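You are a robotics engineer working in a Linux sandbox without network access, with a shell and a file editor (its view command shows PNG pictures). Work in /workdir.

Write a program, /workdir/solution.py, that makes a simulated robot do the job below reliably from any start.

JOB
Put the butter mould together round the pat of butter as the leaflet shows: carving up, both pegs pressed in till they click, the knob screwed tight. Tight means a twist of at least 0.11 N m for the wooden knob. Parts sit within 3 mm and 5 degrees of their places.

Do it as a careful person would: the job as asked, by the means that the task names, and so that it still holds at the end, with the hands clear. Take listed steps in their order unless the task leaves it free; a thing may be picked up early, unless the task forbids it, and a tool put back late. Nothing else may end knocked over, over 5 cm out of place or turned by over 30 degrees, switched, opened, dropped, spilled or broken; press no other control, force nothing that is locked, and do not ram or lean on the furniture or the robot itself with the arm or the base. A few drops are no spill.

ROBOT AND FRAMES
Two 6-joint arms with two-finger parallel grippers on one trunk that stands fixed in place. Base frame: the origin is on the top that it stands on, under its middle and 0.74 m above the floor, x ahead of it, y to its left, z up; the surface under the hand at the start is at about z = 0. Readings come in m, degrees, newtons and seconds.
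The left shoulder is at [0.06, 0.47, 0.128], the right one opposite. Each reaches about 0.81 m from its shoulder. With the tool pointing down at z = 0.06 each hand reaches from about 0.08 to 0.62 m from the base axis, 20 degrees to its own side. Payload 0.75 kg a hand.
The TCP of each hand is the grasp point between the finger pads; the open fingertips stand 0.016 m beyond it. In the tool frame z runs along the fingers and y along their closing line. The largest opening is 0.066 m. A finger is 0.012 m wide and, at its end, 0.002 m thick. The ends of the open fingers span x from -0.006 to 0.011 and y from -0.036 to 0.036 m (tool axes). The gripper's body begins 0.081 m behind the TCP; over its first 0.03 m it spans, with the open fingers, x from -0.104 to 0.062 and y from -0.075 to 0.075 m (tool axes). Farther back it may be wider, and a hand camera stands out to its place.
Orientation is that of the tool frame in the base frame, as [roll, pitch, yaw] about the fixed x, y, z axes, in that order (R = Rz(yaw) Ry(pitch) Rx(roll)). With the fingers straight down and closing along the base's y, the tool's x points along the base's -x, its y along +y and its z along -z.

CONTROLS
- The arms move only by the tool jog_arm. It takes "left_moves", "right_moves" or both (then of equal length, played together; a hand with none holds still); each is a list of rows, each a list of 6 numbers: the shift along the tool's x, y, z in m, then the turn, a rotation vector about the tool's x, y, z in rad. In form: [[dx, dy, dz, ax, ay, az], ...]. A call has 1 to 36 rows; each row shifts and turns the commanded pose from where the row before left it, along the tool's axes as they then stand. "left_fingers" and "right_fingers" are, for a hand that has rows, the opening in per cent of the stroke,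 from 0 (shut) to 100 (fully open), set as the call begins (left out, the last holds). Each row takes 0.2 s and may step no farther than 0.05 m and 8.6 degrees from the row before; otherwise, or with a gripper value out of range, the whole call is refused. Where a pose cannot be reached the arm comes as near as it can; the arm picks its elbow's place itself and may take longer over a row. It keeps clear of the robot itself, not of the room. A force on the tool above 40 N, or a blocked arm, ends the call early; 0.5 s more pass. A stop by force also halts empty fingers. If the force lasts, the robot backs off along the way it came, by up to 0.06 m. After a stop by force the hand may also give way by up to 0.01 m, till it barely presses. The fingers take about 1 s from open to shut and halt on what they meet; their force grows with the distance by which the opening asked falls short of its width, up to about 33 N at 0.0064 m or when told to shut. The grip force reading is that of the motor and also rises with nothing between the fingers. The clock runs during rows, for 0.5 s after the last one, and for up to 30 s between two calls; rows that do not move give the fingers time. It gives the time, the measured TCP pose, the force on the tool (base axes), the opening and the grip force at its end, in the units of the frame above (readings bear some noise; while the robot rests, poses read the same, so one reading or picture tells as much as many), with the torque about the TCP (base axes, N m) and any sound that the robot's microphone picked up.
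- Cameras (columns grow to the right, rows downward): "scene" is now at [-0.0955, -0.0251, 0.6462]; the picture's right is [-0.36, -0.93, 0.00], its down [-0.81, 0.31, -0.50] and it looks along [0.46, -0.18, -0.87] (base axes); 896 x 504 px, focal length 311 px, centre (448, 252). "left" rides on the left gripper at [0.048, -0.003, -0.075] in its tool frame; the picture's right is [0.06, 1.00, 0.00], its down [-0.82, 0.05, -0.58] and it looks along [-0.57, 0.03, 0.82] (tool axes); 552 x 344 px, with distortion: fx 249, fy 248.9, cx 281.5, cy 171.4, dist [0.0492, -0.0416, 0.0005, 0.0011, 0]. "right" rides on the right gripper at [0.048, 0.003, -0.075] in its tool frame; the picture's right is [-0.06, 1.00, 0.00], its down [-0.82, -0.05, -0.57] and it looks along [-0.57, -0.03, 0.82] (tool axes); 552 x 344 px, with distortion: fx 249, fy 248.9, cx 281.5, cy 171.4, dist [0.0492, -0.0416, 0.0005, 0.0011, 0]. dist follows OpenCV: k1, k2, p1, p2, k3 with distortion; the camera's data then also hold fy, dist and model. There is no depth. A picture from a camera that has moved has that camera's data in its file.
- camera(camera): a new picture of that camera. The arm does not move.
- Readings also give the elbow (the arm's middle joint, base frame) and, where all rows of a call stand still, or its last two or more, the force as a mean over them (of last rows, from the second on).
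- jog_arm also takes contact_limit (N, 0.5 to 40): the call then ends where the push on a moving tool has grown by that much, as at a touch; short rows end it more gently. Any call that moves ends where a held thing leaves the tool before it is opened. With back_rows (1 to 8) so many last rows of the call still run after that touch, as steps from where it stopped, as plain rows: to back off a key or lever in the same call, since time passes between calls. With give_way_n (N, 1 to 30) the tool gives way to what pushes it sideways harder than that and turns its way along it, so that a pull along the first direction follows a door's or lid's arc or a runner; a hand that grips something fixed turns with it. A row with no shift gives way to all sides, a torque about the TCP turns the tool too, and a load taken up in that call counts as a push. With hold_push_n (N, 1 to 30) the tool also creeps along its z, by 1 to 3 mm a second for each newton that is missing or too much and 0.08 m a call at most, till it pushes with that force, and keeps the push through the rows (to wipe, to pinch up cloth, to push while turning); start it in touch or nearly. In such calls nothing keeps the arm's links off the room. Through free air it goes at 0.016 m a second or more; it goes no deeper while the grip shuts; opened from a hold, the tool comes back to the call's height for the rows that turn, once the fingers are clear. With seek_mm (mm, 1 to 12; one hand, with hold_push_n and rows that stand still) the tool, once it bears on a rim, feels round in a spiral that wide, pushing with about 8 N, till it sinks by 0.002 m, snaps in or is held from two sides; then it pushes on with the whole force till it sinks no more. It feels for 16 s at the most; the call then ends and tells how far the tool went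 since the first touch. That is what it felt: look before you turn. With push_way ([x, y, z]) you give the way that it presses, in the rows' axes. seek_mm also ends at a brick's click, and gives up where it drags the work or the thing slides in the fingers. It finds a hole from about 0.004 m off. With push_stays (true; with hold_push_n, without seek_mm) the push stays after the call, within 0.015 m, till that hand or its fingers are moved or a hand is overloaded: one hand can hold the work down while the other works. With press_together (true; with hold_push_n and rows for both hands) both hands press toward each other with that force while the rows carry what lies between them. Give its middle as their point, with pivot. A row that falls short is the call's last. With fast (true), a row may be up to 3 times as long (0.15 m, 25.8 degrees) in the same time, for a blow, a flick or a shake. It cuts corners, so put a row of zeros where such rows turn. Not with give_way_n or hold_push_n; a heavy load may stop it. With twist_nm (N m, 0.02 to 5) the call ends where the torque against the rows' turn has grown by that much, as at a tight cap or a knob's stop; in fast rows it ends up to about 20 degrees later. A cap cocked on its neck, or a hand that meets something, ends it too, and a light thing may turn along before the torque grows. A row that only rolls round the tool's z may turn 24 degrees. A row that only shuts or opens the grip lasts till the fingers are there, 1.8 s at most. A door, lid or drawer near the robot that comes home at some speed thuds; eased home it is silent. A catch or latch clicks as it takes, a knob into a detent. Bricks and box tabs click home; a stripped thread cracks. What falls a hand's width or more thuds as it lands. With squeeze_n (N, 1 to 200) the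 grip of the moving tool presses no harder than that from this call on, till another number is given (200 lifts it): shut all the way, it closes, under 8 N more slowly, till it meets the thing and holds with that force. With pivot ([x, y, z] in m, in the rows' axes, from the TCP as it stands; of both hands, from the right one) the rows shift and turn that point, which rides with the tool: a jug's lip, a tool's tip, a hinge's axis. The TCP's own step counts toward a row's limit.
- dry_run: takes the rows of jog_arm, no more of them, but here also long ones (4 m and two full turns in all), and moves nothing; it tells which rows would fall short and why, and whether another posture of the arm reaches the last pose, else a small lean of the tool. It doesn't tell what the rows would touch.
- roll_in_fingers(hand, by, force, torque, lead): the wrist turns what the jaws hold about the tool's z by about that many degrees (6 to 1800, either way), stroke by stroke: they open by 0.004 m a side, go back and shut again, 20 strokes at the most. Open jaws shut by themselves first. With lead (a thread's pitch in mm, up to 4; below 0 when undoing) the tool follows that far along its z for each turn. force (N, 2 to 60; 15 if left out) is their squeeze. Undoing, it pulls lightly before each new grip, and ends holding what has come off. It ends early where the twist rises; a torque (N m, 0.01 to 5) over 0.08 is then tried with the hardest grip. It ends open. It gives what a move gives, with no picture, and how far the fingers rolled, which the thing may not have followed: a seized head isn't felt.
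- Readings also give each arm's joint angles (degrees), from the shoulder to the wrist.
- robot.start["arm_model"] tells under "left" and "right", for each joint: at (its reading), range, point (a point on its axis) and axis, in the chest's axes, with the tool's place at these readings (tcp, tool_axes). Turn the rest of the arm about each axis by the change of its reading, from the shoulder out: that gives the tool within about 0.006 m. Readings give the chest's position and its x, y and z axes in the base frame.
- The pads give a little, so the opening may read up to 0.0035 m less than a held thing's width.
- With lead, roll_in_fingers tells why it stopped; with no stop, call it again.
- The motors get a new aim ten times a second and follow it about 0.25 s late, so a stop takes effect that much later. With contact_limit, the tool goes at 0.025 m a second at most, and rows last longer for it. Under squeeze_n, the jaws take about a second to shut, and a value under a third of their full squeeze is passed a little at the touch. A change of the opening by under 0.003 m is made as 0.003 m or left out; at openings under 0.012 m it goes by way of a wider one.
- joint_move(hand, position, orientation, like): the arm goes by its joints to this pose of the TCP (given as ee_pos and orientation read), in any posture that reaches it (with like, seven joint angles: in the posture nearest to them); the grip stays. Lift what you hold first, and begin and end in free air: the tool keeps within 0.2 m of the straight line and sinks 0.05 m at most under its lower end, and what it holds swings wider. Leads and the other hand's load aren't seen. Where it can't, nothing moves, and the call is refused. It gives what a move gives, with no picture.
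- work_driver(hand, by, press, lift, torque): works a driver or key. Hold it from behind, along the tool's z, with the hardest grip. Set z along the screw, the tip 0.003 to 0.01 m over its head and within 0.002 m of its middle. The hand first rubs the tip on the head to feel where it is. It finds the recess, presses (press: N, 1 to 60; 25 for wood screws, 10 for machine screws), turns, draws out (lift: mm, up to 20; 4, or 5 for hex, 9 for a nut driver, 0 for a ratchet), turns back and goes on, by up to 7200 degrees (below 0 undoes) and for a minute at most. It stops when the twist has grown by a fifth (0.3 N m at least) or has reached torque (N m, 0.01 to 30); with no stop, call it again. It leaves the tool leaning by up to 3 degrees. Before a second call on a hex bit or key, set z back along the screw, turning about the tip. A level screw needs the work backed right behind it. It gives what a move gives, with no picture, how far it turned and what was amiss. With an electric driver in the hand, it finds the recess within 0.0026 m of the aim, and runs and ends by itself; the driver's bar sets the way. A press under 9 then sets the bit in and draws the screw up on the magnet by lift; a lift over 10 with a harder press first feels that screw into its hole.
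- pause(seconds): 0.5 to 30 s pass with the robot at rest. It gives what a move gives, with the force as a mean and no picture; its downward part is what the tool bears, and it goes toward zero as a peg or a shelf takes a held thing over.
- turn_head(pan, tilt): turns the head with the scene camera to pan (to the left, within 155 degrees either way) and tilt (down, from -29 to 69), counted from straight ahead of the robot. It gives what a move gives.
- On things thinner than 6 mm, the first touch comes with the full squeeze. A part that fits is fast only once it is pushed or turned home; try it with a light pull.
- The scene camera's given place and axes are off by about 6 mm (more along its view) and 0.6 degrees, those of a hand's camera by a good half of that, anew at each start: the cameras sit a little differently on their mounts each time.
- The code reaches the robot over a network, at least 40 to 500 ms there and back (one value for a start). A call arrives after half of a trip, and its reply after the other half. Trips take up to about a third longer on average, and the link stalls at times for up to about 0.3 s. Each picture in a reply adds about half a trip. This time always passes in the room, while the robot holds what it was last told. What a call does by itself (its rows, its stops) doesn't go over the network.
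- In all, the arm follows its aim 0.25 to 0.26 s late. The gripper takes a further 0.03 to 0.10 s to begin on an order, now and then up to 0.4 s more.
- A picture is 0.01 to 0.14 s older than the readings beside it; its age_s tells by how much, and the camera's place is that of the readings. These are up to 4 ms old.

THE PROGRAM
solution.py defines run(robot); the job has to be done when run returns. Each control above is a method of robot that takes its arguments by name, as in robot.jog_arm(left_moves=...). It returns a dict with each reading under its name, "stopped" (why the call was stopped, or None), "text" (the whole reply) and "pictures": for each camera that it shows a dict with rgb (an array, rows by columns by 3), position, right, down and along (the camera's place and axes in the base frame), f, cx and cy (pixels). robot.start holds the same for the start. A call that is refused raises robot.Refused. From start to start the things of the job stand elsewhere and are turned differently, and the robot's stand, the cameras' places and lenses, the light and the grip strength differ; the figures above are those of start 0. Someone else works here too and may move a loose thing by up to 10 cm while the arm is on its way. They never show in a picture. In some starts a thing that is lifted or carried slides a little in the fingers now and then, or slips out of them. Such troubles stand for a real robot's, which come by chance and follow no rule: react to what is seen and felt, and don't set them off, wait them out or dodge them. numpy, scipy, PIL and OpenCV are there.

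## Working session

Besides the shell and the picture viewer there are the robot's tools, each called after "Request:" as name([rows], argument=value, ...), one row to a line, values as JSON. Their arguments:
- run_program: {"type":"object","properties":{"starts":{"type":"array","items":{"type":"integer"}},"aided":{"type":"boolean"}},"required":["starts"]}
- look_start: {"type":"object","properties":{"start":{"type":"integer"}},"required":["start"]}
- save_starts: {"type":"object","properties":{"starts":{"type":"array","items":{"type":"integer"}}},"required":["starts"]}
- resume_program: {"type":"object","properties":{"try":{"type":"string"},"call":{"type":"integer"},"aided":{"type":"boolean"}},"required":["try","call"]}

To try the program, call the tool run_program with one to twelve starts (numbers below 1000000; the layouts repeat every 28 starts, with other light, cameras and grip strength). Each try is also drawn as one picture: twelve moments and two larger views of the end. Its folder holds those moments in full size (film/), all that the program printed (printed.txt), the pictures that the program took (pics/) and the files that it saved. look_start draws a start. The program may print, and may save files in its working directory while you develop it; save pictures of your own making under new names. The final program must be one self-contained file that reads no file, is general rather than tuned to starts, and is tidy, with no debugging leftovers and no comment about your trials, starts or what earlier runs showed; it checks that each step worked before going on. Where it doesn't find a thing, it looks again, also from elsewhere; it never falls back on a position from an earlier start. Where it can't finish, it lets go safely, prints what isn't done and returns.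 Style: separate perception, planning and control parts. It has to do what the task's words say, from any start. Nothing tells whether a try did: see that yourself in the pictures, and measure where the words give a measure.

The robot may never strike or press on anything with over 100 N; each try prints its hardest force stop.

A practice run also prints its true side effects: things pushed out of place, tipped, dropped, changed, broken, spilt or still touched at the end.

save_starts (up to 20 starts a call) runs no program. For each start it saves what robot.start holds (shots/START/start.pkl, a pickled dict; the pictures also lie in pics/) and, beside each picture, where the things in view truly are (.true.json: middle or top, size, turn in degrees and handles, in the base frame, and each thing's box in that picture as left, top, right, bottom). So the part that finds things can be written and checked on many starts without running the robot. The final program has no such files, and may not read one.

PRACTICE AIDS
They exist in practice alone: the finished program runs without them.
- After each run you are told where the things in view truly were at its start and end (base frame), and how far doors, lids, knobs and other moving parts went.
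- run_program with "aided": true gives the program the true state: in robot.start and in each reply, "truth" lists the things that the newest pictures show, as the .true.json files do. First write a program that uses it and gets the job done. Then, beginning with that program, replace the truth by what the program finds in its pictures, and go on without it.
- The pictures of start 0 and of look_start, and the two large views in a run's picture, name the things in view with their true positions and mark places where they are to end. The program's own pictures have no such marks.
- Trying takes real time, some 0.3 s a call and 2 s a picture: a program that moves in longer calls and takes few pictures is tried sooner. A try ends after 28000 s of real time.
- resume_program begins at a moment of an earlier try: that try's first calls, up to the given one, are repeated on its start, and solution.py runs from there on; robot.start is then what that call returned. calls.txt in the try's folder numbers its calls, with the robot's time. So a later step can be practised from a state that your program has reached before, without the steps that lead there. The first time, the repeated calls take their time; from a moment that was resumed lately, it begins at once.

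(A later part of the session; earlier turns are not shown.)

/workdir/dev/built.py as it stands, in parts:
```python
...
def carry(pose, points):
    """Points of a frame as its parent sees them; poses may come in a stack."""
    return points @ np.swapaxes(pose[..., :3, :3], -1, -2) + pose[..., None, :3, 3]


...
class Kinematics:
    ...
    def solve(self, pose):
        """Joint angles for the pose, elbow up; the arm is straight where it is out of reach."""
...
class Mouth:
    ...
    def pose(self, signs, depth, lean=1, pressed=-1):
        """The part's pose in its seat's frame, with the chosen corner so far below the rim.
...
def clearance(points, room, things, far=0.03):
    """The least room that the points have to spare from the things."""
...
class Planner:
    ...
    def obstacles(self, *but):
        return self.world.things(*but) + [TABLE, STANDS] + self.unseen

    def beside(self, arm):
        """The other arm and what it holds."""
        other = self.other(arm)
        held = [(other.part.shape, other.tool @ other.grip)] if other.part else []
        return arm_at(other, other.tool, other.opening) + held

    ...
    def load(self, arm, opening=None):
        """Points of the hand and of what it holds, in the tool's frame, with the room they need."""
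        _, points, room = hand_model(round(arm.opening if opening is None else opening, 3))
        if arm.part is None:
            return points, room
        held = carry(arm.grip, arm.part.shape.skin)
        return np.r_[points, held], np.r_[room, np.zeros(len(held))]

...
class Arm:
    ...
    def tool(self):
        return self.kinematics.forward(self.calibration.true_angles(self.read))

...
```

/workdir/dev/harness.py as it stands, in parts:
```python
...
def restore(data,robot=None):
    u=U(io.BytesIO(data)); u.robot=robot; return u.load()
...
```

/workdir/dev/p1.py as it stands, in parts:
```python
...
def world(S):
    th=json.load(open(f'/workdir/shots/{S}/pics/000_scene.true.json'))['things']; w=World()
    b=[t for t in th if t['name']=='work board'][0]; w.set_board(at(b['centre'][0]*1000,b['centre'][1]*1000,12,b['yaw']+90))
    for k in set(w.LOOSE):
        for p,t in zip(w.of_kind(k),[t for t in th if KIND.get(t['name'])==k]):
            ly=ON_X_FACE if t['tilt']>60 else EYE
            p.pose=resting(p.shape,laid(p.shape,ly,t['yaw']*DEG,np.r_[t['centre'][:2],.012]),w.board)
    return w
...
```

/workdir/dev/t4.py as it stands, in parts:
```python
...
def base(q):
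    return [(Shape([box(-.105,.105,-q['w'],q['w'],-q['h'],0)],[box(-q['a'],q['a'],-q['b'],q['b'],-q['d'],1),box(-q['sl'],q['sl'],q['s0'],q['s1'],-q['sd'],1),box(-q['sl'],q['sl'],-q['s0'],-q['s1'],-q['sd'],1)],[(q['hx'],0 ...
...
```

```bash
cd /workdir; sed -n 176,222p runs/054_start116/dbg.txt; cat dev/load.py; ls runs/054_start116 | head -30; cat > /tmp/t1.py <<'E'
exec(open('/workdir/dev/load.py').read()); import harness,built
n,snap=pickle.load(open('runs/054_start116/ck_last.pkl','rb')); job=harness.restore(snap)
pl=job.planner
for a in job.arms:
    print(a.name,a.tool.round(3),a.kinematics.solve(a.tool)/DEG, a.opening)
a=job.arms[0]
pts,room=pl.load(a)
for nm,th in (('obst',pl.obstacles()),('beside',pl.beside(a)),('stands',[STANDS])):
    print(nm,clearance(carry(a.tool,pts),room,th,0.1))
print(job.world.base.pose.round(3))
E
python /tmp/t1.py
```

```text
160 confirm knob 0.8 [-0.13 -0.08 -0.    0.03 -0.09  0.  ]
160 ROUTE butter 0.29 right -1.00 False
162 anchored [ 0.28 -0.07  0.68 -0.03 -0.14 -0.01]
163 spot butter 0.9 150 [ 0.19  0.57  0.02  0.16 -0.2   0.07]
165 anchored [-0.29 -0.06  0.64 -0.06  0.06  0.14]
166 spot butter 0.96 119 [-0.32  0.08 -0.34 -0.18  0.3   0.  ]
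167 settle [-0.07 -1.06 -0.55  0.06 -0.1   0.13]
168 settle [-0.15 -0.37  1.75  0.06 -0.    0.12]
169 spot butter 0.87 120 [-0.05  1.27 -0.35 -0.85  0.27  0.15]
170 settle [-0.39  0.06  0.63 -0.07  0.24 -0.17]
171 shut 51.7 miss [-0.04 -0.39 -0.63 -0.25 -0.07  0.16]
173 held 0.7 115 [-2.84 -0.48  1.85  0.48 -1.24  0.09]
175 anchored [ 0.26 -0.47 -5.76 -0.39  0.34 -0.18]
175 watch 26 1.39
175 MISHAP the left arm has no free path
178 ROUTE butter 0.07 right -1.00 False
180 anchored [-0.14 -1.47 -3.76 -0.5   0.24  0.02]
180 watch 26 1.39
183 anchored [-0.72 -0.03 -0.43  0.37  0.11  0.  ]
185 fits 0.99/41 0.66/116 0.86/350 0.81/90
185 fuse [0.29 0.79 0.98 0.77] [-0.01 -1.4   4.19 -0.01  0.64 -0.27]
185 base [-0.66  3.18 -2.58  0.   -0.69 -0.08]
185 grip [ 1.19 -0.07 -0.68 -0.31 -0.32 -0.01]
185 stands [-4.91 -1.67 17.8   1.08 -0.03  0.17]
188 fits 0.99/39 0.76/112 0.83/311 0.81/151
188 fuse [0.28 0.89 0.97 0.78] [ 0.07 -1.93  3.84  0.26  0.34 -0.26]
188 base [ 0.05  0.47  0.37 -0.24  0.24  0.04]
188 grip [-0.78  0.08  0.31  0.47  0.08  0.01]
188 stands [-0.13  0.21  5.1  -0.53  0.24 -0.09]
189 settle [ 0.81 -0.12  2.26  0.34 -0.19 -0.  ]
190 settle [-0.75 -0.02  2.5   0.14 -0.11 -0.11]
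191 settle [ 0.91  0.69  2.12  0.54 -0.3   0.  ]
192 settle [-0.07 -0.03  1.99  0.14 -0.1  -0.11]
198 fits 0.92/189 0.94/119 0.86/314 0.80/182
198 fuse [0.9  0.85 0.9  0.37] [-0.4   1.05  1.61  0.08  0.05 -0.23]
198 base [ 0.69 -2.97  2.23  0.2   0.39 -0.05]
198 SEATED butter [-0.98  0.91  0.34  0.07 -0.25 -0.03] [0.99 0.93 0.58]
198 [ck s2 call 198 t=397 real 659 robot 167 cpu 113]
198 MISHAP the left arm has no free path
202 MISHAP the left arm has no free path
206 MISHAP the left arm has no free path
209 MISHAP the left arm has no free path
212 MISHAP the left arm has no free path
215 MISHAP the left arm has no free path
218 MISHAP the left arm has no free path
221 MISHAP the left arm has no free path
Traceback (most recent call last):
import glob as _g, pickle, sys, time, os
sys.path.insert(0,"/workdir/dev")
for _f in sorted(_g.glob('/workdir/src/[a-z]_*.py')): exec(compile(open(_f).read(),_f,'exec'))
def dbg(*a): print("   ",*[round(float(x),2) if isinstance(x,(float,np.floating)) else x for x in a])
np.set_printoptions(precision=2,suppress=True,linewidth=190)
KIND={'butter mould base':'base','carved print block':'block','butter pat':'butter','grooved side board':'side','end board':'end','clamp yoke':'yoke','press plate':'plate','locking peg':'peg','wooden knob':'knob','work board':'board'}
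def overlay(p,items,sc=2,crop=None,gamma=1):
    im=cv2.resize((255*(p.rgb/255.)**gamma).astype(np.uint8),None,fx=sc,fy=sc,interpolation=cv2.INTER_CUBIC)
    for k,(sh,T) in enumerate(items):
        P,D,_=edges_in_sight(p,sh,T,[it for j,it in enumerate(items) if j!=k])
        for u in (p.pixels(carry(T,P))+.5)*sc-.5: cv2.circle(im,(int(round(u[0])),int(round(u[1]))),1 if sc>2 else 0,(0,255,255),-1)
    return im if crop is None else im[int(crop[1]*sc):int(crop[3]*sc),int(crop[0]*sc):int(crop[2]*sc)]
def sheet(ims,fn='/tmp/a.png',cols=2,rot=False):
    h=max(i.shape[0] for i in ims);w=max(i.shape[1] for i in ims); W=np.zeros((h*((len(ims)+cols-1)//cols),w*cols,3),np.uint8)
    for k,i in enumerate(ims): W[k//cols*h:k//cols*h+i.shape[0],k%cols*w:k%cols*w+i.shape[1]]=i[::-1,::-1] if rot else i
    cv2.imwrite(fn,W[...,::-1])
def scatter(x,y,c=None,size=(300,240),title=''):
    im=np.full((size[1],size[0],3),255,np.uint8); x=np.asarray(x,float); y=np.asarray(y,float)
    fx=lambda v:int(30+(v-x.min())/(np.ptp(x)+1e-9)*(size[0]-40)); fy=lambda v:int(size[1]-20-(v-y.min())/(np.ptp(y)+1e-9)*(size[1]-35))
    cv2.line(im,(fx(0),0),(fx(0),size[1]),(200,200,200)); cv2.line(im,(0,fy(0)),(size[0],fy(0)),(200,200,200))
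    pal=[(0,0,0),(255,0,0),(0,0,255),(0,160,0),(255,160,0),(200,0,200)]
    for k in range(len(x)): cv2.circle(im,(fx(x[k]),fy(y[k])),2,pal[int(c[k])%6] if c is not None else pal[0],-1)
    for t,p in ((f'{y.max():.2f} {title}',(0,12)),(f'{y.min():.2f}',(0,size[1]-18)),(f'{x.min():.2f}',(25,size[1]-4)),(f'{x.max():.2f}',(size[0]-45,size[1]-4))): cv2.putText(im,t,p,0,0.4,(0,0,0))
    return im
def jac(k,q):
    T=k.forward(q); return np.array([difference(k.forward(q+1e-6*e),T)/1e-6 for e in np.eye(6)]).T
def shots(run,which=None):
    import harness
    st,L=harness.read_log(sorted(_g.glob(f'/workdir/runs/{run}*'))[0]); out={}
    for n,name,kw,r,snap in L:
        if name!='camera' or (which and n not in which): continue
        harness.unpacked(r)
        job=harness.restore(snap); cam=kw['camera']; p=Picture(r['pictures'][cam]); a=None
        if cam!='scene':
            a=job.arms[cam=='right']; a.read=p.pose@inverse(a.calibration.read_mount); p.pose=a.tool@a.calibration.mount; p.mask_fingers(a.tool,a.opening); a.calibration.board_redness is None or p.mark_warm(a.calibration.board_redness)
        out[n]=(p,a,job)
    return out
S=spread(1,1)
calls.txt
ck_cal.pkl
ck_last.pkl
ck_s1.pkl
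ck_s2.pkl
dbg.txt
film
film.png
log.pkl
pics
printed.txt
solution.py
left [[-0.23  0.42  0.88  0.18]
 [ 0.78 -0.47  0.42 -0.04]
 [ 0.58  0.78 -0.22  0.1 ]
 [ 0.    0.    0.    1.  ]] [-95.14  69.23  26.8   72.24 118.2   22.84] 0.0653
right [[-0.02 -1.    0.03  0.31]
 [-1.    0.02 -0.   -0.06]
 [ 0.   -0.03 -1.    0.19]
 [ 0.    0.    0.    1.  ]] [ 59.74  25.06  61.55  -1.55  92.7  -29.08] 0.0657
obst 0.004899913919566407
beside 0.07583775474278732
stands 0.004899913919566407
[[ 0.02 -1.   -0.01  0.31]
 [ 1.    0.02  0.01 -0.06]
 [-0.01 -0.01  1.    0.03]
 [ 0.    0.    0.    1.  ]]
```

```bash
cd /workdir; sed -n 132,170p runs/054_start116/dbg.txt; grep -h "SEATED butter" runs/05[0-4]*/dbg.txt | awk '{print}' | sed 's/.*SEATED butter//' | head -80
```

```text
115 ROUTE butter 1.28 right -0.94 False
117 anchored [-1.04 -0.15  0.41 -0.07 -0.03  0.26]
118 spot butter 0.89 190 [-3.9  -0.91  0.22  0.26 -2.18 -0.13]
120 anchored [ 0.36 -0.82  0.86 -0.12  0.07 -0.1 ]
121 spot butter 0.95 138 [-0.7  -0.06  0.05 -0.67 -0.12  0.19]
122 settle [-0.72  0.08  0.79  0.22  0.11  0.08]
123 spot butter 0.92 139 [-0.23  0.26 -0.85 -0.22  0.23  0.03]
124 settle [-0.1   0.91 -4.18 -0.04  0.13 -0.07]
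125 settle [-0.19  0.53 -1.2   0.13 -0.01 -0.11]
126 settle [ 0.96  0.42  1.32  0.08 -0.28 -0.14]
127 shut 51.9 miss [-0.63  0.9  -1.28  0.26  0.13  0.15]
129 held 0.73 108 [ 0.57  0.6   1.11  0.1  -1.08  0.35]
131 anchored [ 1.2  -1.27 -0.79 -0.18 -0.07  0.18]
131 watch 37 1.36
133 anchored [-0.99  0.33 -0.28  0.21 -0.21  0.02]
135 fits 0.99/16 0.70/109 0.81/372 0.83/166
135 fuse [0.89 0.95 0.97 0.85] [ 0.35 -4.81  0.8  -0.94  0.72  0.18]
135 base [ 0.24  3.28 -0.24  0.55 -0.82 -0.31]
135 grip [-0.14 -0.13  0.11 -0.04  0.1  -0.05]
135 stands [-3.5  -1.99 15.75  0.73  0.82  0.57]
138 fits 0.95/31 0.66/109 0.80/370 0.82/167
138 fuse [0.79 0.71 0.91 0.71] [ 0.58 -4.26  0.9  -0.65  0.58 -0.1 ]
138 base [-0.21 -0.79 -0.25 -0.42  0.07  0.25]
138 grip [-0.02  0.07  0.03 -0.1   0.21 -0.18]
138 stands [ 0.3  -0.37  6.2   0.19  0.13  0.07]
139 settle [-0.99 -0.15  0.61 -0.1   0.1   0.04]
140 settle [ 0.29  1.23  1.04  0.31 -0.27  0.1 ]
141 settle [ 0.31 -0.23 -0.1  -0.1  -0.01 -0.4 ]
147 fits 0.99/96 0.83/128 0.81/323 0.95/192
147 fuse [0.97 0.85 0.99 0.96] [-0.23 -1.32  0.38 -0.19  0.03 -0.15]
147 base [ 0.72 -2.78  0.57 -0.31  0.55  0.07]
147 SEATED butter [2.51 0.15 0.05 0.34 0.02 0.23] [2.62 0.34 0.23]
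149 anchored [-0.03 -0.61 -1.21 -0.19  0.16  0.15]
151 fits 0.96/171 0.93/188 0.82/324 0.96/192
151 fuse [0.99 0.96 1.   0.98] [ 0.24 -0.38  0.86 -0.05  0.19 -0.27]
151 base [-0.45 -1.01 -0.59 -0.16 -0.01  0.12]
151 SEATED butter [2.52 0.32 0.12 0.05 0.03 0.15] [2.59 0.44 0.17]
151 MISHAP the butter does not sit in its place
156 anchored [ 0.    0.13  0.01 -0.06  0.28 -0.2 ]
 [ 1.51  0.76  0.51 -0.08 -0.06 -0.42] [1.7 1.1 0.6]
 [-0.85  0.49  0.15  0.32 -0.06  0.01] [0.85 0.5  0.35]
 [ 0.1   1.5  -0.69 -0.04 -0.27 -0.14] [0.16 1.62 0.92]
 [ 0.88  1.49  0.13  0.07 -0.13  0.36] [1.05 1.79 0.27]
 [ 0.58  1.16  0.35  0.19 -0.26 -0.38] [0.76 1.47 0.65]
 [-0.78 -0.09 -0.31  1.01  0.03  0.14] [0.84 0.2  0.81]
 [-0.15 -1.16  0.83 -0.3  -0.49 -0.01] [0.16 1.17 1.37]
 [-0.46 -0.09  0.13  0.35 -0.14  0.11] [0.51 0.17 0.41]
 [ 1.07 -0.74  0.07  0.04 -0.24  0.73] [1.42 1.34 0.29]
 [-0.15  0.47 -0.74 -0.2  -0.28  0.05] [0.17 0.51 1.06]
 [ 1.07  0.69 -0.29  0.06 -0.23 -0.06] [1.1  0.74 0.51]
 [-0.32  0.65  0.53  0.46 -1.02  0.13] [0.39 0.75 1.58]
 [-1.45 -0.21  0.2   0.26 -0.33  0.01] [1.46 0.22 0.6 ]
 [ 0.73  1.14  0.14  0.14  0.03 -0.58] [1.   1.61 0.23]
 [ 0.38  1.31  0.07  0.45 -0.13  0.02] [0.39 1.32 0.38]
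 [ 0.12  0.82  0.2  -0.07 -0.14  0.04] [0.13 0.85 0.34]
 [ 0.23 -0.08  0.21  0.36 -0.29  0.17] [0.31 0.22 0.62]
 [-0.72 -0.35 -0.04 -0.06  0.05 -0.43] [0.92 0.71 0.11]
 [ 0.33  2.11  0.5   0.11 -0.06 -0.05] [0.35 2.15 0.6 ]
 [-1.41  0.21  0.14  0.21 -0.24  0.24] [1.53 0.41 0.43]
 [ 0.74  1.01  0.21 -0.14 -0.17  0.04] [0.76 1.05 0.42]
 [-0.1   1.04 -0.    0.78  0.05 -0.01] [0.1  1.05 0.41]
 [ 2.98  1.8   0.11  0.13 -0.08 -0.06] [3.01 1.85 0.24]
 [ 2.85  1.89  0.15  0.21 -0.02 -0.13] [2.91 2.   0.26]
 [-1.74  0.36 -0.09  0.28 -0.04  0.23] [1.85 0.54 0.26]
 [ 1.83  1.86  0.09  0.06 -0.07 -0.1 ] [1.88 1.94 0.17]
 [ 0.36  1.39  0.17 -0.18  0.1   0.19] [0.45 1.55 0.33]
 [-0.24  1.53  0.11  0.1   0.01 -0.01] [0.24 1.54 0.16]
 [-0.79  0.18  0.54  0.09  0.17 -0.42] [0.99 0.53 0.72]
 [-0.22  0.23  0.17  0.29 -0.14  0.03] [0.24 0.26 0.42]
 [ 1.13  0.99 -0.03  0.1   0.11 -0.19] [1.22 1.15 0.17]
 [ 3.59  2.27 -0.68 -0.1  -0.17 -0.63] [3.9  2.79 0.87]
 [ 4.21  2.53  0.28  0.13 -0.15 -0.58] [4.49 3.   0.46]
 [ 0.57  0.8  -0.34  0.31 -0.06  0.28] [0.7  1.03 0.54]
 [-0.3   0.01  0.05  0.15  0.   -0.01] [0.31 0.02 0.12]
 [ 0.27 -0.32 -0.19  0.15 -0.09 -0.03] [0.28 0.35 0.33]
 [ 0.63 -0.65  0.1   0.05  0.03  0.14] [0.7  0.76 0.16]
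 [-0.23  1.56 -0.1   0.08  0.01 -0.  ] [0.23 1.57 0.15]
 [0.68 0.49 0.18 0.26 0.15 0.27] [0.81 0.71 0.42]
 [ 1.35 -0.24 -0.21  0.14  0.02 -0.15] [1.43 0.37 0.29]
 [-0.99  0.89  0.22  0.35  0.01  0.16] [1.07 1.02 0.39]
 [2.51 0.15 0.05 0.34 0.02 0.23] [2.62 0.34 0.23]
 [2.52 0.32 0.12 0.05 0.03 0.15] [2.59 0.44 0.17]
 [-0.98  0.91  0.34  0.07 -0.25 -0.03] [0.99 0.93 0.58]
 [-1.19  0.6   0.24  0.15 -0.15 -0.01] [1.19 0.61 0.44]
 [ 0.06  0.26  0.15  0.22  0.06 -0.03] [0.07 0.28 0.3 ]
 [ 0.54  0.99  0.14  0.31  0.07 -0.07] [0.57 1.05 0.35]
 [ 0.24  0.37  0.25  0.41 -0.05 -0.49] [0.48 0.78 0.49]
 [ 1.27 -0.12  0.01  0.05 -0.    0.49] [1.5  0.52 0.03]
 [ 0.39  0.18  0.21  0.4  -0.2   0.19] [0.48 0.34 0.57]
 [ 0.01  1.68  0.13  0.24 -0.04 -0.03] [0.02 1.71 0.27]
```

```bash
cd /workdir; sed -n 1,330p src/c_perception.py
```

```text
# ======================================================================
# Perception
# ======================================================================

# How many pixels a whole edge may be seen off its true place.
EDGE_BIAS = 0.35


class Picture:
    """A camera's picture together with the camera's pose."""

    def __init__(self, data):
        self.rgb = np.asarray(data["rgb"])
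        self.focal = np.array([data["f"], data.get("fy") or data["f"]])
        self.centre = np.array([data["cx"], data["cy"]])
        self.distortion = np.zeros(5) if data.get("dist") is None else np.array(data["dist"], float)
        left, _, right = np.linalg.svd(np.array([data["right"], data["down"], data["along"]]).T)
        self.pose = frame(left @ right, data["position"])
        self.light = cv2.GaussianBlur((self.rgb.astype(np.float32) / 255) ** 2.2, (0, 0), 0.6)
        self.clear = np.zeros(self.rgb.shape[:2], np.uint8)
        self.clear[3:-3, 3:-3] = 1
        self.fields = {}
        self.redness = np.log((self.light[..., 0] + 0.002) / (self.light[..., 2] + 0.002))
        self.warm = self.new = None

    def pixels(self, points):
        local = (points - self.pose[:3, 3]) @ self.pose[:3, :3]
        depth = np.maximum(local[..., 2], MM)
        x, y = local[..., 0] / depth, local[..., 1] / depth
        r2 = np.minimum(x * x + y * y, 2.2)
        k1, k2, p1, p2, k3 = self.distortion
        gain = 1 + r2 * (k1 + r2 * (k2 + r2 * k3))
        return np.stack([x * gain + 2 * p1 * x * y + p2 * (r2 + 2 * x * x),
                         y * gain + p1 * (r2 + 2 * y * y) + 2 * p2 * x * y], -1) * self.focal + self.centre

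    @staticmethod
    def sample(image, pixels, how=cv2.INTER_LINEAR):
        flat = np.clip(pixels, -9, 9999).reshape(-1, 1, 2).astype(np.float32)
        rows = [cv2.remap(image, flat[k:k + 32000], None, how) for k in range(0, len(flat), 32000)]
        values = np.concatenate(rows) if rows else np.zeros((0,) + image.shape[2:])
        return values.reshape(pixels.shape[:-1] + image.shape[2:])

    def shows(self, pixels):
        return self.sample(self.clear, pixels, cv2.INTER_NEAREST) > 0

    def in_sight(self, points, others):
        """Which of the points are in the picture, with none of the other things before them."""
        keep = self.shows(self.pixels(points))
        for other, pose in others:
            back = inverse(pose)
            keep[keep] = ~behind(carry(back, points[keep]), carry(back, self.pose[None, :3, 3])[0], other.boxes)
        return keep

    def board_redness(self, board, others):
        points = carry(board, np.array(list(itertools.product(span(0.14, 0.01), span(0.4, 0.01), [MM]))))
        return np.percentile(self.sample(self.redness, self.pixels(points[self.in_sight(points, others)])), 35)

    def mark_warm(self, board_redness):
        """Marks what has the colour of wood or butter, unlike racks, work board and arms; glare may be either."""
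        self.warm = np.clip((self.redness - board_redness - 0.6) / 0.3, 0.5 * (self.rgb.min(2) > 225), 1)
        self.warm = self.warm.astype(np.float32)

    def mark_new(self, things):
        """Marks what has a part's colour where only the work board, the first of the things, should show."""
        bare = self.silhouette(TILES, things[0][1])
        for shape, pose in things[2:]:
            bare &= 1 - cv2.dilate(self.silhouette(shape, pose), np.ones((9, 9), np.uint8))
        self.new = bare * np.maximum(2 * self.warm - 1, 0)

    def align(self, things):
        """Sets the camera's pose right by the work board, the first of the things."""
        (shape, pose), eye = things[0], self.pose[:3, 3]
        at_eye = lever(eye - pose[:3, 3])
        warm, self.warm = self.warm, None
        fit = fit_edges(self, shape, pose, at_eye.T @ weights(spread(3, 0.6)) @ at_eye, things[1:], (6, 4, 3, 2, 1.5))
        self.warm = warm
        dbg("align", fit.quality, fit.count, difference(pose @ inverse(fit.pose) @ self.pose, self.pose) / spread(1, 1))
        if fit.quality > 0.5:
            self.pose = pose @ inverse(fit.pose) @ self.pose

    def mask_edges(self, things):
        """Leaves out the edges of the known things."""
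        known = np.zeros_like(self.clear)
        for k, (shape, pose) in enumerate(things):
            if isinstance(shape, Shape):
                points, tangents, _ = edges_in_sight(self, shape, pose, things[:k] + things[k + 1:])
                strokes = self.pixels(carry(pose, points[:, None] + tangents[:, None] * [[-2 * MM], [2 * MM]]))
                cv2.polylines(known, strokes.round().astype(np.int32), False, 1, 4)
        self.clear &= 1 - known
        self.fields = {}

    def warmth(self, shape, poses, others):
        """For each pose, the share of the shape's face that has a part's colour."""
        core = thinned([shape.core], 60)[0]
        core = core[self.in_sight(carry(poses[len(poses) // 2], core), others)]
        if self.warm is None or len(core) < 6:
            return np.ones(len(poses))
        pixels = self.pixels(carry(poses, core))
        shown = self.shows(pixels)
        return (self.sample(self.warm, pixels) * shown).sum(1) / np.maximum(shown.sum(1), 1)

    def mask_fingers(self, tool, opening):
        share = np.linspace(0, 1, 8)[:, None]
        outer = FINGER_TIP + (FINGER_OUTER - FINGER_TIP) * share
        inner = FINGER_HEEL + (FINGER_INNER - FINGER_HEEL) * 1.15 * share
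        rim = np.r_[inner[::-1], outer, FINGER_OUTER + Y * 0.07 * share]
        hidden = np.zeros_like(self.clear)
        for side in (1, -1):
            polygon = self.pixels(carry(tool, on_finger(rim, side, opening)))
            polygon = np.r_[polygon, [[polygon[-1, 0], 2 * len(hidden)]]]
            cv2.fillPoly(hidden, [polygon.round().astype(np.int32)], 1)
        self.clear &= 1 - cv2.dilate(hidden, np.ones((7, 7), np.uint8))

    def edge_field(self, blur):
        """Each pixel's edge direction as a doubled angle, shorter where the edge is faint."""
        if blur not in self.fields:
            smooth = cv2.GaussianBlur(self.rgb.astype(np.float32), (0, 0), blur)
            gx, gy = cv2.Sobel(smooth, cv2.CV_32F, 1, 0) / 8, cv2.Sobel(smooth, cv2.CV_32F, 0, 1) / 8
            xx, xy, yy = (gx * gx).sum(2), (gx * gy).sum(2), (gy * gy).sum(2)
            field = np.dstack([xx - yy, 2 * xy]) / (xx + yy + 30 / blur ** 2)[..., None]
            self.fields[blur] = cv2.GaussianBlur(field * self.clear[..., None], (0, 0), 0.6 * blur)
        return self.fields[blur]

    def find_edges(self, pixels, normals, reach):
        """How far along its normal each pixel's edge lies, and how sure that is (0 to 1)."""
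        offsets = span(reach + 1, 0.5)
        along = normals[:, None, None, ::-1] * [-1, 1] * np.array([-1.2, 0, 1.2])[:, None]
        line = pixels[:, None] + offsets[:, None] * normals[:, None]
        light = np.maximum(self.sample(self.light, line[:, :, None] + along, cv2.INTER_CUBIC).mean(2), 0)
        slope = np.linalg.norm(light[:, 2:] - light[:, :-2], axis=2)
        shade = 255 * light ** (1 / 2.2)
        contrast = np.linalg.norm(shade[:, 3:-1] - shade[:, 1:-3], axis=2)
        before, middle, after = slope[:, :-2], slope[:, 1:-1], slope[:, 2:]
        contrast *= (middle >= before) & (middle > after) & self.shows(line[:, 2:-2])
        offsets = offsets[2:-2]
        best = np.arange(len(pixels)), np.argmax(np.sqrt(contrast) * np.exp(-(offsets / reach) ** 2), 1)
        curve = np.minimum(before[best] - 2 * middle[best] + after[best], -1e-9)
        fine = 0.5 * np.clip(0.5 * (before[best] - after[best]) / curve, -1, 1)
        return offsets[best[1]] + fine, np.clip((contrast[best] - 3) / 8, 0, 1)

    def silhouette(self, shape, pose):
        covered = np.zeros_like(self.clear)
        for bounds in shape.boxes:
            corners = self.pixels(carry(pose, box_points(bounds, 1))).clip(-2000, 3000)
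            cv2.fillConvexPoly(covered, cv2.convexHull(corners.round().astype(np.int32)), 1)
        return covered

    def projected_edges(self, pose, points, tangents):
        """Pixels and unit normals of edge points; poses may come in a stack."""
        pixels = self.pixels(carry(pose, points))
        along = unit(self.pixels(carry(pose, points + 0.1 * MM * tangents)) - pixels)
        return pixels, along[..., ::-1] * [-1, 1]


def edges_in_sight(picture, shape, pose, others=(), gap=0.0):
    """The shape's edge points, tangents and edge numbers that the picture should show.

    With `gap`, marks and edges that run closer to each other than so many pixels are left out.
    """
    eye = picture.pose[:3, 3]
    points, tangents, edge = shape.outline(carry(inverse(pose), eye[None])[0])
    placed = carry(pose, points)
    pixels, normals = picture.projected_edges(pose, points, tangents)
    keep = picture.in_sight(placed, others) & (np.abs((unit(placed - eye) * (tangents @ pose[:3, :3].T)).sum(1)) < 0.97)
    points, tangents, edge, pixels, normals = (a[keep] for a in (points, tangents, edge, pixels, normals))
    keep = (edge >= 0) | (gap == 0)
    if gap and len(points):
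        a, b = cKDTree(pixels).query_pairs(gap + 3, output_type="ndarray").T
        across = np.abs(((pixels[a] - pixels[b]) * normals[a]).sum(1))
        close = (edge[a] != edge[b]) & (np.abs((normals[a] * normals[b]).sum(1)) > 0.9)
        close &= (across < gap) & (across > 0.3)
        keep[a[close]] = keep[b[close]] = False
    return points[keep], tangents[keep], edge[keep]


def thinned(arrays, most):
    pick = np.linspace(0, len(arrays[0]) - 1, min(most, len(arrays[0]))).astype(int)
    return [array[pick] for array in arrays]


def edge_agreement(picture, edges, poses, blur):
    """For each pose, how well the picture's edges run along the given ones (-1 to 1)."""
    scores = []
    for first in range(0, len(poses), 1000):
        pixels, normals = picture.projected_edges(poses[first:first + 1000], *edges[:2])
        field = picture.sample(picture.edge_field(blur), pixels)
        nx, ny = normals[..., 0], normals[..., 1]
        scores.append((field[..., 0] * (nx * nx - ny * ny) + 2 * field[..., 1] * nx * ny).mean(1))
    return np.concatenate(scores)


def pose_grid(pose, shifts, turns=((0, 0, 0),)):
    """The pose under every combination of the shifts (three lists) and the turns."""
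    shifts = np.array(list(itertools.product(*shifts)))
    poses = np.tile(pose, (len(turns), len(shifts), 1, 1))
    poses[..., :3, :3] = (turn(np.array(turns, float)) @ pose[:3, :3])[:, None]
    poses[..., :3, 3] += shifts
    return poses.reshape(-1, 4, 4)


class Fit:
    """A pose that fits a picture, the share of its edges found there, and what they tell of the pose."""

    def __init__(self, pose, quality=0.0, count=0, information=np.zeros((6, 6))):
        self.pose, self.quality, self.count, self.information = pose, quality, count, information


def edge_slopes(picture, pose, points, normals):
    """The pixels of edge points, and how they move along their normals as the pose is nudged."""
    trials = np.array([pose] + [nudged(pose, 1e-6 * step) for step in np.eye(6)])
    pixels = picture.pixels(carry(trials, points))
    return pixels[0], ((pixels[1:] - pixels[0]) * normals).sum(-1).T / 1e-6


def weighed(slope, weight, edge):
    """The slopes times their weights, given that each edge as a whole may be seen a little off its place."""
    members = (edge == np.unique(edge)[:, None]) * weight
    shared = members @ slope / (members.sum(1) + EDGE_BIAS ** -2)[:, None]
    return slope * weight[:, None] - members.T @ shared


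def telling(picture, shape, pose, others):
    """The information that a fit to this view would give."""
    points, tangents, edge = edges_in_sight(picture, shape, pose, others, gap=3)
    if len(points) < 12:
        return np.zeros((6, 6))
    slope = edge_slopes(picture, pose, points, picture.projected_edges(pose, points, tangents)[1])[1]
    return slope.T @ weighed(slope, np.ones(len(edge)), edge)


def weights(sigma, axes=EYE):
    """The information in standard deviations along and about the given axes."""
    whiten = np.kron(np.eye(2), axes.T) / sigma[:, None]
    return whiten.T @ whiten


def fit_edges(picture, shape, pose, prior, others=(), reaches=(5, 3, 2, 1.5)):
    """Moves the pose till the shape's edges lie on the picture's; `prior` is the information that holds it back."""
    expected = pose
    for reach in reaches:
        points, tangents, edge = edges_in_sight(picture, shape, pose, others, gap=2.2 if reach <= 3 else 0)
        if len(points) < 12:
            return Fit(pose)
        pixels, normals = picture.projected_edges(pose, points, tangents)
        offset, sure = picture.find_edges(pixels, normals, reach)
        targets = pixels + normals * offset[:, None]
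        for _ in range(4):
            pixels, slope = edge_slopes(picture, pose, points, normals)
            miss = ((pixels - targets) * normals).sum(1)
            pull = weighed(slope, sure / (1 + (miss / (0.2 * reach)) ** 2) / (0.4 * reach) ** 2, edge).T
            change = np.linalg.solve(pull @ slope + prior, pull @ miss + prior @ difference(pose, expected))
            pose = nudged(pose, -change)
    say = np.sqrt((slope * np.linalg.solve(slope.T @ slope + prior, slope.T).T).sum(1))
    quality = np.average(sure * np.exp(-0.5 * (miss / 0.6) ** 2), weights=say)
    return Fit(pose, quality * min(1, 0.3 + picture.warmth(shape, pose[None], others)[0]), len(points), pull @ slope)


def best_fit(picture, shape, poses, prior, others=(), blur=1.5, tries=3):
    """Fits the shape, beginning from the most promising of the poses."""
    edges = thinned(edges_in_sight(picture, shape, poses[len(poses) // 2], others), 160)
    best = Fit(poses[len(poses) // 2])
    if len(edges[0]) < 12:
        return best
    scores = edge_agreement(picture, edges, poses, blur) + 0.5 * picture.warmth(shape, poses, others)
    probes = picture.pixels(carry(poses, thinned(edges, 5)[0]))
    for _ in range(tries):
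        top = np.argmax(scores)
        fit = fit_edges(picture, shape, poses[top], prior, others)
        best = max(best, fit, key=lambda f: f.quality * min(1, 1.3 * f.count / len(edges[0])))
        scores[np.linalg.norm(probes - probes[top], axis=-1).mean(1) < 3 * blur] = -1
        if best.quality > 0.92 or scores.max() < 0:
            break
    return best


def grip_prior(tool, pose, sigma):
    """The information on a held part's pose, from standard deviations at the pads and along the tool's axes."""
    at_pads = lever(carry(tool, PADS[None])[0] - pose[:3, 3])
    return at_pads.T @ weights(sigma, tool[:3, :3]) @ at_pads


def fit_held(picture, shape, tool, grip, slack, others):
    """Fits a part that may have slid by `slack` between the fingers, and swung about their closing line."""
    prior, pads, fits = grip_prior(tool, tool @ grip, spread([4, 2, 4], [1, 5, 1])), frame(position=PADS), []
    for reach in [3 * MM, slack][:1 + (slack > 3 * MM)]:
        step = max(reach / 6, MM)
        shifts = pose_grid(np.eye(4), [span(reach, step), span(2 * MM, 2 * MM), span(reach, step)],
                           np.outer(span(reach / MM * 1.5 * DEG, step / MM * DEG), Y))
        fits.append(best_fit(picture, shape, tool @ pads @ shifts @ inverse(pads) @ grip, prior, others,
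                             max(1.2, step / MM), 4))
        if fits[0].quality > 0.85:
            break
    return max(fits, key=lambda fit: fit.quality)


def fuse(poses, priors, views):
    """The poses of some things that best suit their priors and their fits in the pictures of several cameras.

    A view holds a fit for each thing, and how far its camera's pose may be off, as seen at the first thing.
    """
    blocks = np.eye(6 * (len(poses) + len(views))).reshape(-1, 6, 6 * (len(poses) + len(views)))
    rows = [(block, np.zeros(6), prior) for block, prior in zip(blocks, priors + [weights(s) for _, s in views])]
    steady = len(rows)
    for (fits, _), camera in zip(views, blocks[len(poses):]):
        for fit, pose, block in zip(fits, poses, blocks):
            if fit.quality > 0.5:
                rows.append((block + lever(pose[:3, 3] - poses[0][:3, 3]) @ camera, difference(fit.pose, pose),
                             fit.information))
    trust = np.ones(len(rows))
    for _ in range(8):
        change = np.linalg.solve(sum(t * a.T @ w @ a for t, (a, _, w) in zip(trust, rows)),
                                 sum(t * a.T @ w @ b for t, (a, b, w) in zip(trust, rows)))
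        trust[steady:] = [1 / (1 + (a @ change - b) @ w @ (a @ change - b) / 30) for a, b, w in rows[steady:]]
    dbg("fuse", trust[steady:], blocks[-1] @ change / spread(1, 1))
    return [nudged(pose, block @ change) for pose, block in zip(poses, blocks)]


def ground_height(points, board):
    local = carry(inverse(board), points)
    return BOARD_TOP * np.all(np.abs(local[..., :2]) < SHAPES["board"].bounds[1, :2], -1)


def laid(shape, lying, yaw, spot):
    """The level pose of a shape that lies in a given way with its middle over a spot."""
    corners = box_points(shape.bounds, 1) @ lying.T
    return frame(turn(Z * yaw), spot) @ frame(lying, -np.r_[corners.mean(0)[:2], corners[:, 2].min()])


def resting(shape, pose, board):
```

```bash
cd /workdir; grep -n -E "MISHAP|EVENT|SEATED|ROUTE|DROPPED|hint|FOUND" runs/054_start112/dbg.txt | tail -42 | cut -c1-200
```

```text
443:352 DROPPED side [ 492.   -293.14  117.3 ]
444:352 MISHAP dropped on purpose
450:359 hint side [ 505. -275.   40.]
502:377 FOUND side 0.68 [ 491.13 -294.12   88.06] [0. 0. 1.]
503:377 ROUTE side 3.24 right -0.98 False
561:425 SEATED side [-0.12 -0.05 -0.22 -0.17  0.01  0.04] [0.12 0.12 0.25]
569:431 ROUTE end 0.55 right -1.00 False
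624:478 SEATED end [-0.26  0.75 -0.25  0.22  0.36  0.2 ] [0.38 0.76 0.41]
632:485 ROUTE end 0.61 right -1.00 False
673:521 SEATED end [-0.5   0.43 -0.46 -0.17  1.65 -0.33] [0.69 0.45 0.68]
681:527 ROUTE yoke 1.83 right -1.00 False
740:572 SEATED yoke [ 0.39  0.66 -0.17  0.12  0.23 -0.06] [0.44 0.67 0.32]
747:578 ROUTE yoke 2.35 right -1.00 False
810:628 SEATED yoke [ 0.94 -0.19  0.28  0.02  0.87 -0.09] [1.03 0.2  0.42]
816:635 ROUTE peg 0.64 right -0.98 False
827:651 DROPPED peg [468.74 -86.96 201.03]
828:651 MISHAP dropped on purpose
832:657 hint peg [435. -90.  40.]
885:678 FOUND peg 0.51 [370.53 -86.85  39.98] [-0.98  0.13 -0.13]
886:678 ROUTE peg 0.88 right -0.94 False
925:720 EVENT jog_arm None snap
930:723 SEATED peg [-1.5   1.17  0.69 -0.39 -0.21  0.01] [1.5  1.17 0.77]
936:729 ROUTE peg 16.68 right 0.10 left -0.98 False
946:743 EVENT jog_arm None thud
947:745 DROPPED peg [325.58  -5.57 164.7 ]
948:745 MISHAP dropped on purpose
952:751 hint peg [390. -85.  40.]
1005:770 FOUND peg 0.78 [364.77   2.52  44.81] [ 0.9  -0.29  0.31]
1006:770 ROUTE peg 17.86 right 0.10 left -0.98 False
1045:813 MISHAP something is in the way of the left arm
1046:817 ROUTE peg 0.15 left -0.98 False
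1062:828 MISHAP something is in the way of the left arm
1063:832 ROUTE peg 0.14 left -0.96 False
1079:844 MISHAP something is in the way of the left arm
1080:848 ROUTE peg 0.16 left -0.93 False
1096:860 MISHAP something is in the way of the left arm
1097:864 ROUTE peg 0.17 left -0.89 False
1113:875 MISHAP something is in the way of the left arm
1114:879 ROUTE peg 0.23 left -0.82 False
1130:890 MISHAP something is in the way of the left arm
1131:894 ROUTE peg 0.75 left -0.76 False
1147:905 MISHAP something is in the way of the left arm
```

```bash
cd /workdir; sed -n 330,578p src/c_perception.py
```

```text
def resting(shape, pose, board):
    """The pose in which the shape comes to rest there: flat, or leaning on the board's edge."""
    middle = carry(pose, shape.bounds.mean(0)[None])[0]
    points = carry(pose, shape.skin)
    points = points[points[:, 2] < middle[2]]
    arm = points - middle
    lift, roll, pitch = linprog([1, 0, 0], -np.c_[np.ones(len(arm)), arm[:, 1], -arm[:, 0]],
                                points[:, 2] - ground_height(points, board),
                                bounds=[(None, None), (-0.3, 0.3), (-0.3, 0.3)]).x
    tilt = turn([roll, pitch, 0])
    return frame(tilt @ pose[:3, :3], middle + Z * lift + tilt @ (pose[:3, 3] - middle))


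def rests_near(shape, pose, board):
    """The resting poses that a slightly wrong idea of the board's edge leaves open."""
    found = []
    for shift in [(0, 0, 0), *itertools.product((0.012, -0.012), (0.012, -0.012), [0])]:
        rest = resting(shape, pose, shifted(board, shift))
        new = all(apart(rest, other)[0] > 4 * MM or apart(rest, other)[1] > 4 * DEG for other in found)
        if new and apart(rest, pose)[1] < 0.29:
            found.append(rest)
    return found or [pose]


class Survey:
    """Finds the work board and the loose parts in a picture of the scene camera."""

    def __init__(self, picture):
        self.picture = picture
        logs = np.log(picture.light + 0.002)
        patch = np.array(list(itertools.product(span(0.1, 0.005) + 0.35, span(0.3, 0.005), [BOARD_TOP])))
        seen = picture.sample(logs, picture.pixels(patch)[picture.shows(picture.pixels(patch))])
        blue = seen[:, 2] - seen[:, 0]
        logs -= np.median(seen[blue >= np.percentile(blue, 70)], 0)
        self.tones = np.dstack([logs[..., 0] - logs[..., 1], logs[..., 2] - logs[..., 1], logs[..., 1]])

    def likeness(self, kind, others):
        """How much each pixel that shows none of the other things has the colour of this kind of part."""
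        likeness = np.exp(-0.5 * (((self.tones - COLOURS[kind]) / [0.2, 0.22, 0.8]) ** 2).sum(2))
        for shape, pose in others:
            if shape is not SHAPES["board"]:
                likeness *= 1 - self.picture.silhouette(shape, pose)
        return likeness.astype(np.float32)

    def board(self):
        poses = pose_grid(at(350, 0, 12), (span(0.1, 0.005), span(0.2, 0.005), [0]),
                          Z * span(6 * DEG, 1 * DEG)[:, None])
        return best_fit(self.picture, SHAPES["board"], poses, weights(spread([20, 20, 10], [1, 1, 5])))

    def merit(self, shape, pose, likeness, others):
        """Rewards edges and colour where the pose has them, and punishes the colour round about."""
        edges = edges_in_sight(self.picture, shape, pose, others)
        if len(edges[0]) < 12:
            return 0
        inside = self.picture.silhouette(shape, pose)
        around = cv2.dilate(inside, np.ones((15, 15))) - cv2.dilate(inside, np.ones((3, 3)))
        colour = ((likeness * inside).sum() - (likeness ** 2 * around).sum()) / inside.sum()
        return edge_agreement(self.picture, edges, pose[None], 0.8)[0] + colour

    def candidates(self, shape, lying, board, likeness):
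        """The likeliest level poses of a part that lies in a given way, by colour and edges."""
        picture, found = self.picture, []
        places = np.array(list(itertools.product(span(0.3, 0.005) + 0.35, span(0.6, 0.005), [0])))
        places[:, 2] = ground_height(places, board)
        density = picture.sample(cv2.GaussianBlur(likeness, (0, 0), 5),
                                 picture.pixels(places + 0.7 * Z * np.ptp((shape.bounds @ lying.T)[:, 2])))
        spots = places[density > 0.3 * density.max()]
        tiles = np.unique(np.floor(spots[:, :2] / 0.12), axis=0, return_inverse=True)[1].ravel()
        round_part = shape.profile is not None and lying is EYE
        yaws = [0] if round_part else np.arange(0, 180 if lying is EYE else 360, 6)
        for tile, yaw in itertools.product(np.unique(tiles), yaws):
            poses = np.tile(laid(shape, lying, yaw * DEG, np.zeros(3)), (np.sum(tiles == tile), 1, 1))
            poses[:, :3, 3] += spots[tiles == tile]
            edges = thinned(edges_in_sight(picture, shape, poses[len(poses) // 2]), 70)
            if len(edges[0]) > 12:
                inside = picture.pixels(carry(poses, thinned([shape.core], 30)[0]))
                scores = edge_agreement(picture, edges, poses, 1.2) + 0.7 * picture.sample(likeness, inside).mean(1)
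                found += [(scores[k], poses[k]) for k in np.argsort(-scores)[:2]]
        chosen = []
        for _, pose in sorted(found, key=lambda item: -item[0])[:100]:
            if all(apart(pose, other)[0] > 0.008 or apart(pose, other)[1] > 10 * DEG for other in chosen):
                chosen.append(pose)
        return chosen[:6]

    def near(self, shape, pose, likeness, others):
        prior = weights(spread([10, 10, 1], [1, 1, 8]))
        pose = fit_edges(self.picture, shape, pose, prior, others, reaches=(4, 3, 2, 1.5)).pose
        return Fit(pose, self.merit(shape, pose, likeness, others))

    def find(self, kind, board, others):
        """The best fit of a kind of part anywhere but in the places of the other things."""
        shape, best = SHAPES[kind], Fit(None)
        likeness = self.likeness(kind, others)
        for lying in LYING.get(kind, [EYE]):
            for pose in self.candidates(shape, lying, board, likeness):
                for rest in rests_near(shape, pose, board):
                    best = max(best, self.near(shape, rest, likeness, others), key=lambda fit: fit.quality)
        return best

    def mark_new(self, part, others):
        """Marks the part's colour where it is new, and the part's old place where that looks as it did."""
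        picture, before = self.picture, part.backdrop
        picture.mark_warm(picture.board_redness(others[0][1], others))
        picture.new = self.likeness(part.kind, others if before is None else [])
        if before is not None:
            ratio = np.log(cv2.GaussianBlur(picture.light + 0.01, (0, 0), 1) / before.light)
            change = np.linalg.norm(ratio - np.median(ratio, (0, 1)), axis=2)
            changed = np.clip((change - 0.15) / 0.15, 0, 1)
            picture.new = np.sqrt(picture.new) * (changed + before.covered * (1 - 1.7 * changed))
            picture.warm = picture.warm * np.maximum(changed, np.maximum(before.covered, 0.4))

    def newest_spot(self, part):
        """Where most is marked as new, the nearer to where the part was lost the better, and not yet searched."""
        spots = np.array(list(itertools.product(span(0.32, 0.005) + 0.37, span(0.6, 0.005), [0.04])))
        density = self.picture.sample(cv2.GaussianBlur(self.picture.new, (0, 0), 8), self.picture.pixels(spots))
        if part.last is not None:
            density = (density + 0.003) / (1 + (np.linalg.norm((spots - part.last[:3, 3])[:, :2], axis=1) / 0.15) ** 3)
        for spot in part.sought:
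            density *= np.where(np.linalg.norm(spots - spot, axis=1) < 0.05, 0.1, 1)
        return spots[np.argmax(density)]


class Backdrop:
    """The scene as it was while a part still lay in a known place, that place, and the pixels that it covered."""

    def __init__(self, picture, part):
        self.light, self.pose = cv2.GaussianBlur(picture.light + 0.01, (0, 0), 1), part.pose
        self.covered = cv2.dilate(picture.silhouette(part.shape, part.pose), np.ones((3, 3)))


class Search:
    """Finds a part that may lie in any way near a spot, from the scene's picture and some from close by.

    Poses climb first on where the pictures' colours leave room for the part, then on their edges as well.
    """

    CELL = 4 * MM

    def __init__(self, kind, spot, scene, pictures, things, slots):
        shape = SHAPES[kind]
        self.kind, self.shape, self.pictures, self.things = kind, shape, pictures, things
        self.chance, self.middle = np.random.default_rng(0), shape.bounds.mean(0)
        reach = span(np.linalg.norm(np.ptp(shape.bounds, axis=0)) / 2 + 0.06, self.CELL)
        grid = np.stack(np.meshgrid(spot[0] + reach, spot[1] + reach, np.arange(-0.012, 0.18, self.CELL),
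                                    indexing="ij"), -1)
        self.cells = cells = grid.reshape(-1, 3)
        room = np.min([box_distance(carry(inverse(pose), cells), other.boxes) for other, pose in things + [TABLE]], 0)
        for slot in slots:
            room = np.maximum(room, MM - box_distance(carry(inverse(slot), cells), shape.boxes))
        self.room = room.reshape(grid.shape[:3])
        for picture in pictures:
            picture.align(things)
            picture.mark_new(things)
        votes = [(picture.sample(picture.new + 2 * picture.warm - 2, picture.pixels(cells))
                  * picture.in_sight(cells, things)) for picture in [scene] + pictures]
        self.votes = gaussian_filter(np.mean(votes, 0).reshape(grid.shape[:3]), 0.6)
        inside = self.chance.uniform(*shape.bounds, (3000, 3))
        self.inside = inside[box_distance(inside, shape.boxes) < 0][:60]
        self.hull = np.concatenate(thinned([shape.skin], 50) + [box_points(b, 1) for b in shape.boxes[:3]])
        self.usual = len(pictures) * len(shape.outline(np.ones(3))[0])
        for picture in pictures:
            picture.mask_edges(things)

    def at(self, volume, poses, points):
        places = (carry(poses, points) - self.cells[0]) / self.CELL
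        return map_coordinates(volume, np.moveaxis(places, -1, 0), order=1, mode="nearest")

    def colour(self, poses):
        """How well the poses suit the pictures' colours, while they touch other things but are not inside them."""
        room = self.at(self.room, poses, self.hull)
        return (self.at(self.votes, poses, self.inside).mean(-1)
                - np.maximum(np.abs(room.min(-1)) - 3 * MM, 0) / 0.03 + np.minimum(room + MM, 0).mean(-1) / 0.004)

    def near(self, poses, count, step):
        """For each pose, itself and some more about a step from it."""
        change = self.chance.normal(size=(len(poses), count, 6)) * self.chance.uniform(0.2, 1, (len(poses), count, 1))
        change[:, 0] = 0
        change[..., :3] *= step
        change[..., 3:] *= step / np.hypot(np.roll(self.size, 1), np.roll(self.size, 2)) * 2.5
        turns = turn(change[..., 3:].reshape(-1, 3)).reshape(len(poses), count, 3, 3)
        motion = np.tile(np.eye(4), (len(poses), count, 1, 1))
        motion[..., :3, :3], motion[..., :3, 3] = turns, change[..., :3] + self.middle - turns @ self.middle
        return poses[:, None] @ motion

    @property
    def size(self):
        return np.ptp(self.shape.bounds, axis=0)

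    def distinct(self, poses, scores, most, gap):
        """The best of the poses that put the shape in different places."""
        corners, chosen = carry(poses, box_points(self.shape.bounds, 1)), []
        for k in np.argsort(-scores):
            gaps = np.linalg.norm(corners[chosen][:, :, None] - corners[k], axis=-1).min(2).mean(1)
            if len(chosen) < most and np.all(gaps > gap):
                chosen.append(k)
        return poses[chosen]

    def by_colour(self):
        likely = self.cells[np.argsort(-np.where(self.room > 0, self.votes, -9).ravel())[:1500]]
        poses = np.tile(np.eye(4), (20000, 1, 1))
        poses[:, :3, :3] = Rotation.random(len(poses), random_state=0).as_matrix()
        poses[:, :3, 3] = self.chance.choice(likely, len(poses)) - poses[:, :3, :3] @ self.middle
        poses = poses[np.argsort(-self.colour(poses))[:600]]
        for step in np.geomspace(12 * MM, 3 * MM, 10):
            trials = self.near(poses, 12, step)
            poses = trials[np.arange(len(poses)), self.colour(trials).argmax(1)]
        return self.distinct(poses, self.colour(poses), 80, 6 * MM)

    def by_edges(self, pose, step):
        """The best pose about a step from the given one, and its score."""
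        trials = self.near(pose[None], 150, step)[0]
        scores = 0.5 * self.colour(trials)
        for picture in self.pictures:
            edges = edges_in_sight(picture, self.shape, pose, self.things)
            if len(edges[0]) > 5:
                agreement = edge_agreement(picture, thinned(edges, 70), trials, 1.2 if step < 2.5 * MM else 2.5)
                scores += (agreement - 0.2) * len(edges[0]) / self.usual
        return trials[scores.argmax()], scores.max()

    def climbed(self, poses, steps):
        for step in steps:
            poses, scores = map(np.array, zip(*[self.by_edges(pose, step * MM) for pose in poses]))
        dbg("search", np.sort(scores)[::-1][:8])
        return poses, scores

    def flips(self, pose):
        """The poses in which the shape fills about the same room; only the most upright where they look alike."""
        centre = frame(position=self.middle + Z * 5 * MM * (self.kind == "side"))
        poses = [pose @ centre @ frame(turn(axis * np.pi)) @ inverse(centre) for axis in (0 * X, X, Y, Z)]
        return [max(poses, key=lambda flip: flip[2, 2])] if self.kind in ("butter", "end", "plate") else poses

    def polished(self, pose):
        """The pose fitted to the edges of all pictures at once."""
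        for reaches in ((4, 3), (2, 1.5)):
            prior = weights(spread(3, 3))
            fits = [fit_edges(picture, self.shape, pose, prior, self.things, reaches) for picture in self.pictures]
            pose = fuse([pose], [prior], [([fit], spread(1.5, 0.3)) for fit in fits])[0]
        counts = [fit.count for fit in fits]
        dbg("polished", *[f"{fit.quality:.2f}/{fit.count}" for fit in fits], pose[:3, 3] / MM, pose[2, :3])
        return Fit(pose, np.dot([fit.quality for fit in fits], counts) / (sum(counts) + 20), sum(counts))

    def best(self, seeds):
        poses = np.array([*self.by_colour(), *seeds])
        for steps, most in (((6, 4, 3), 30), ((4, 3, 2, 2), 3)):
            poses = self.distinct(*self.climbed(poses, steps), most, 4 * MM)
        poses, scores = self.climbed([flip for pose in poses for flip in self.flips(pose)], (2, 1.5, 1, 1))
        fits = [self.polished(pose) for pose in poses]
        dbg("merits", np.array([fit.quality for fit in fits]), scores)
        return fits[np.argmax(scores + [fit.quality + 0.02 * fit.pose[2, 2] for fit in fits])]
```

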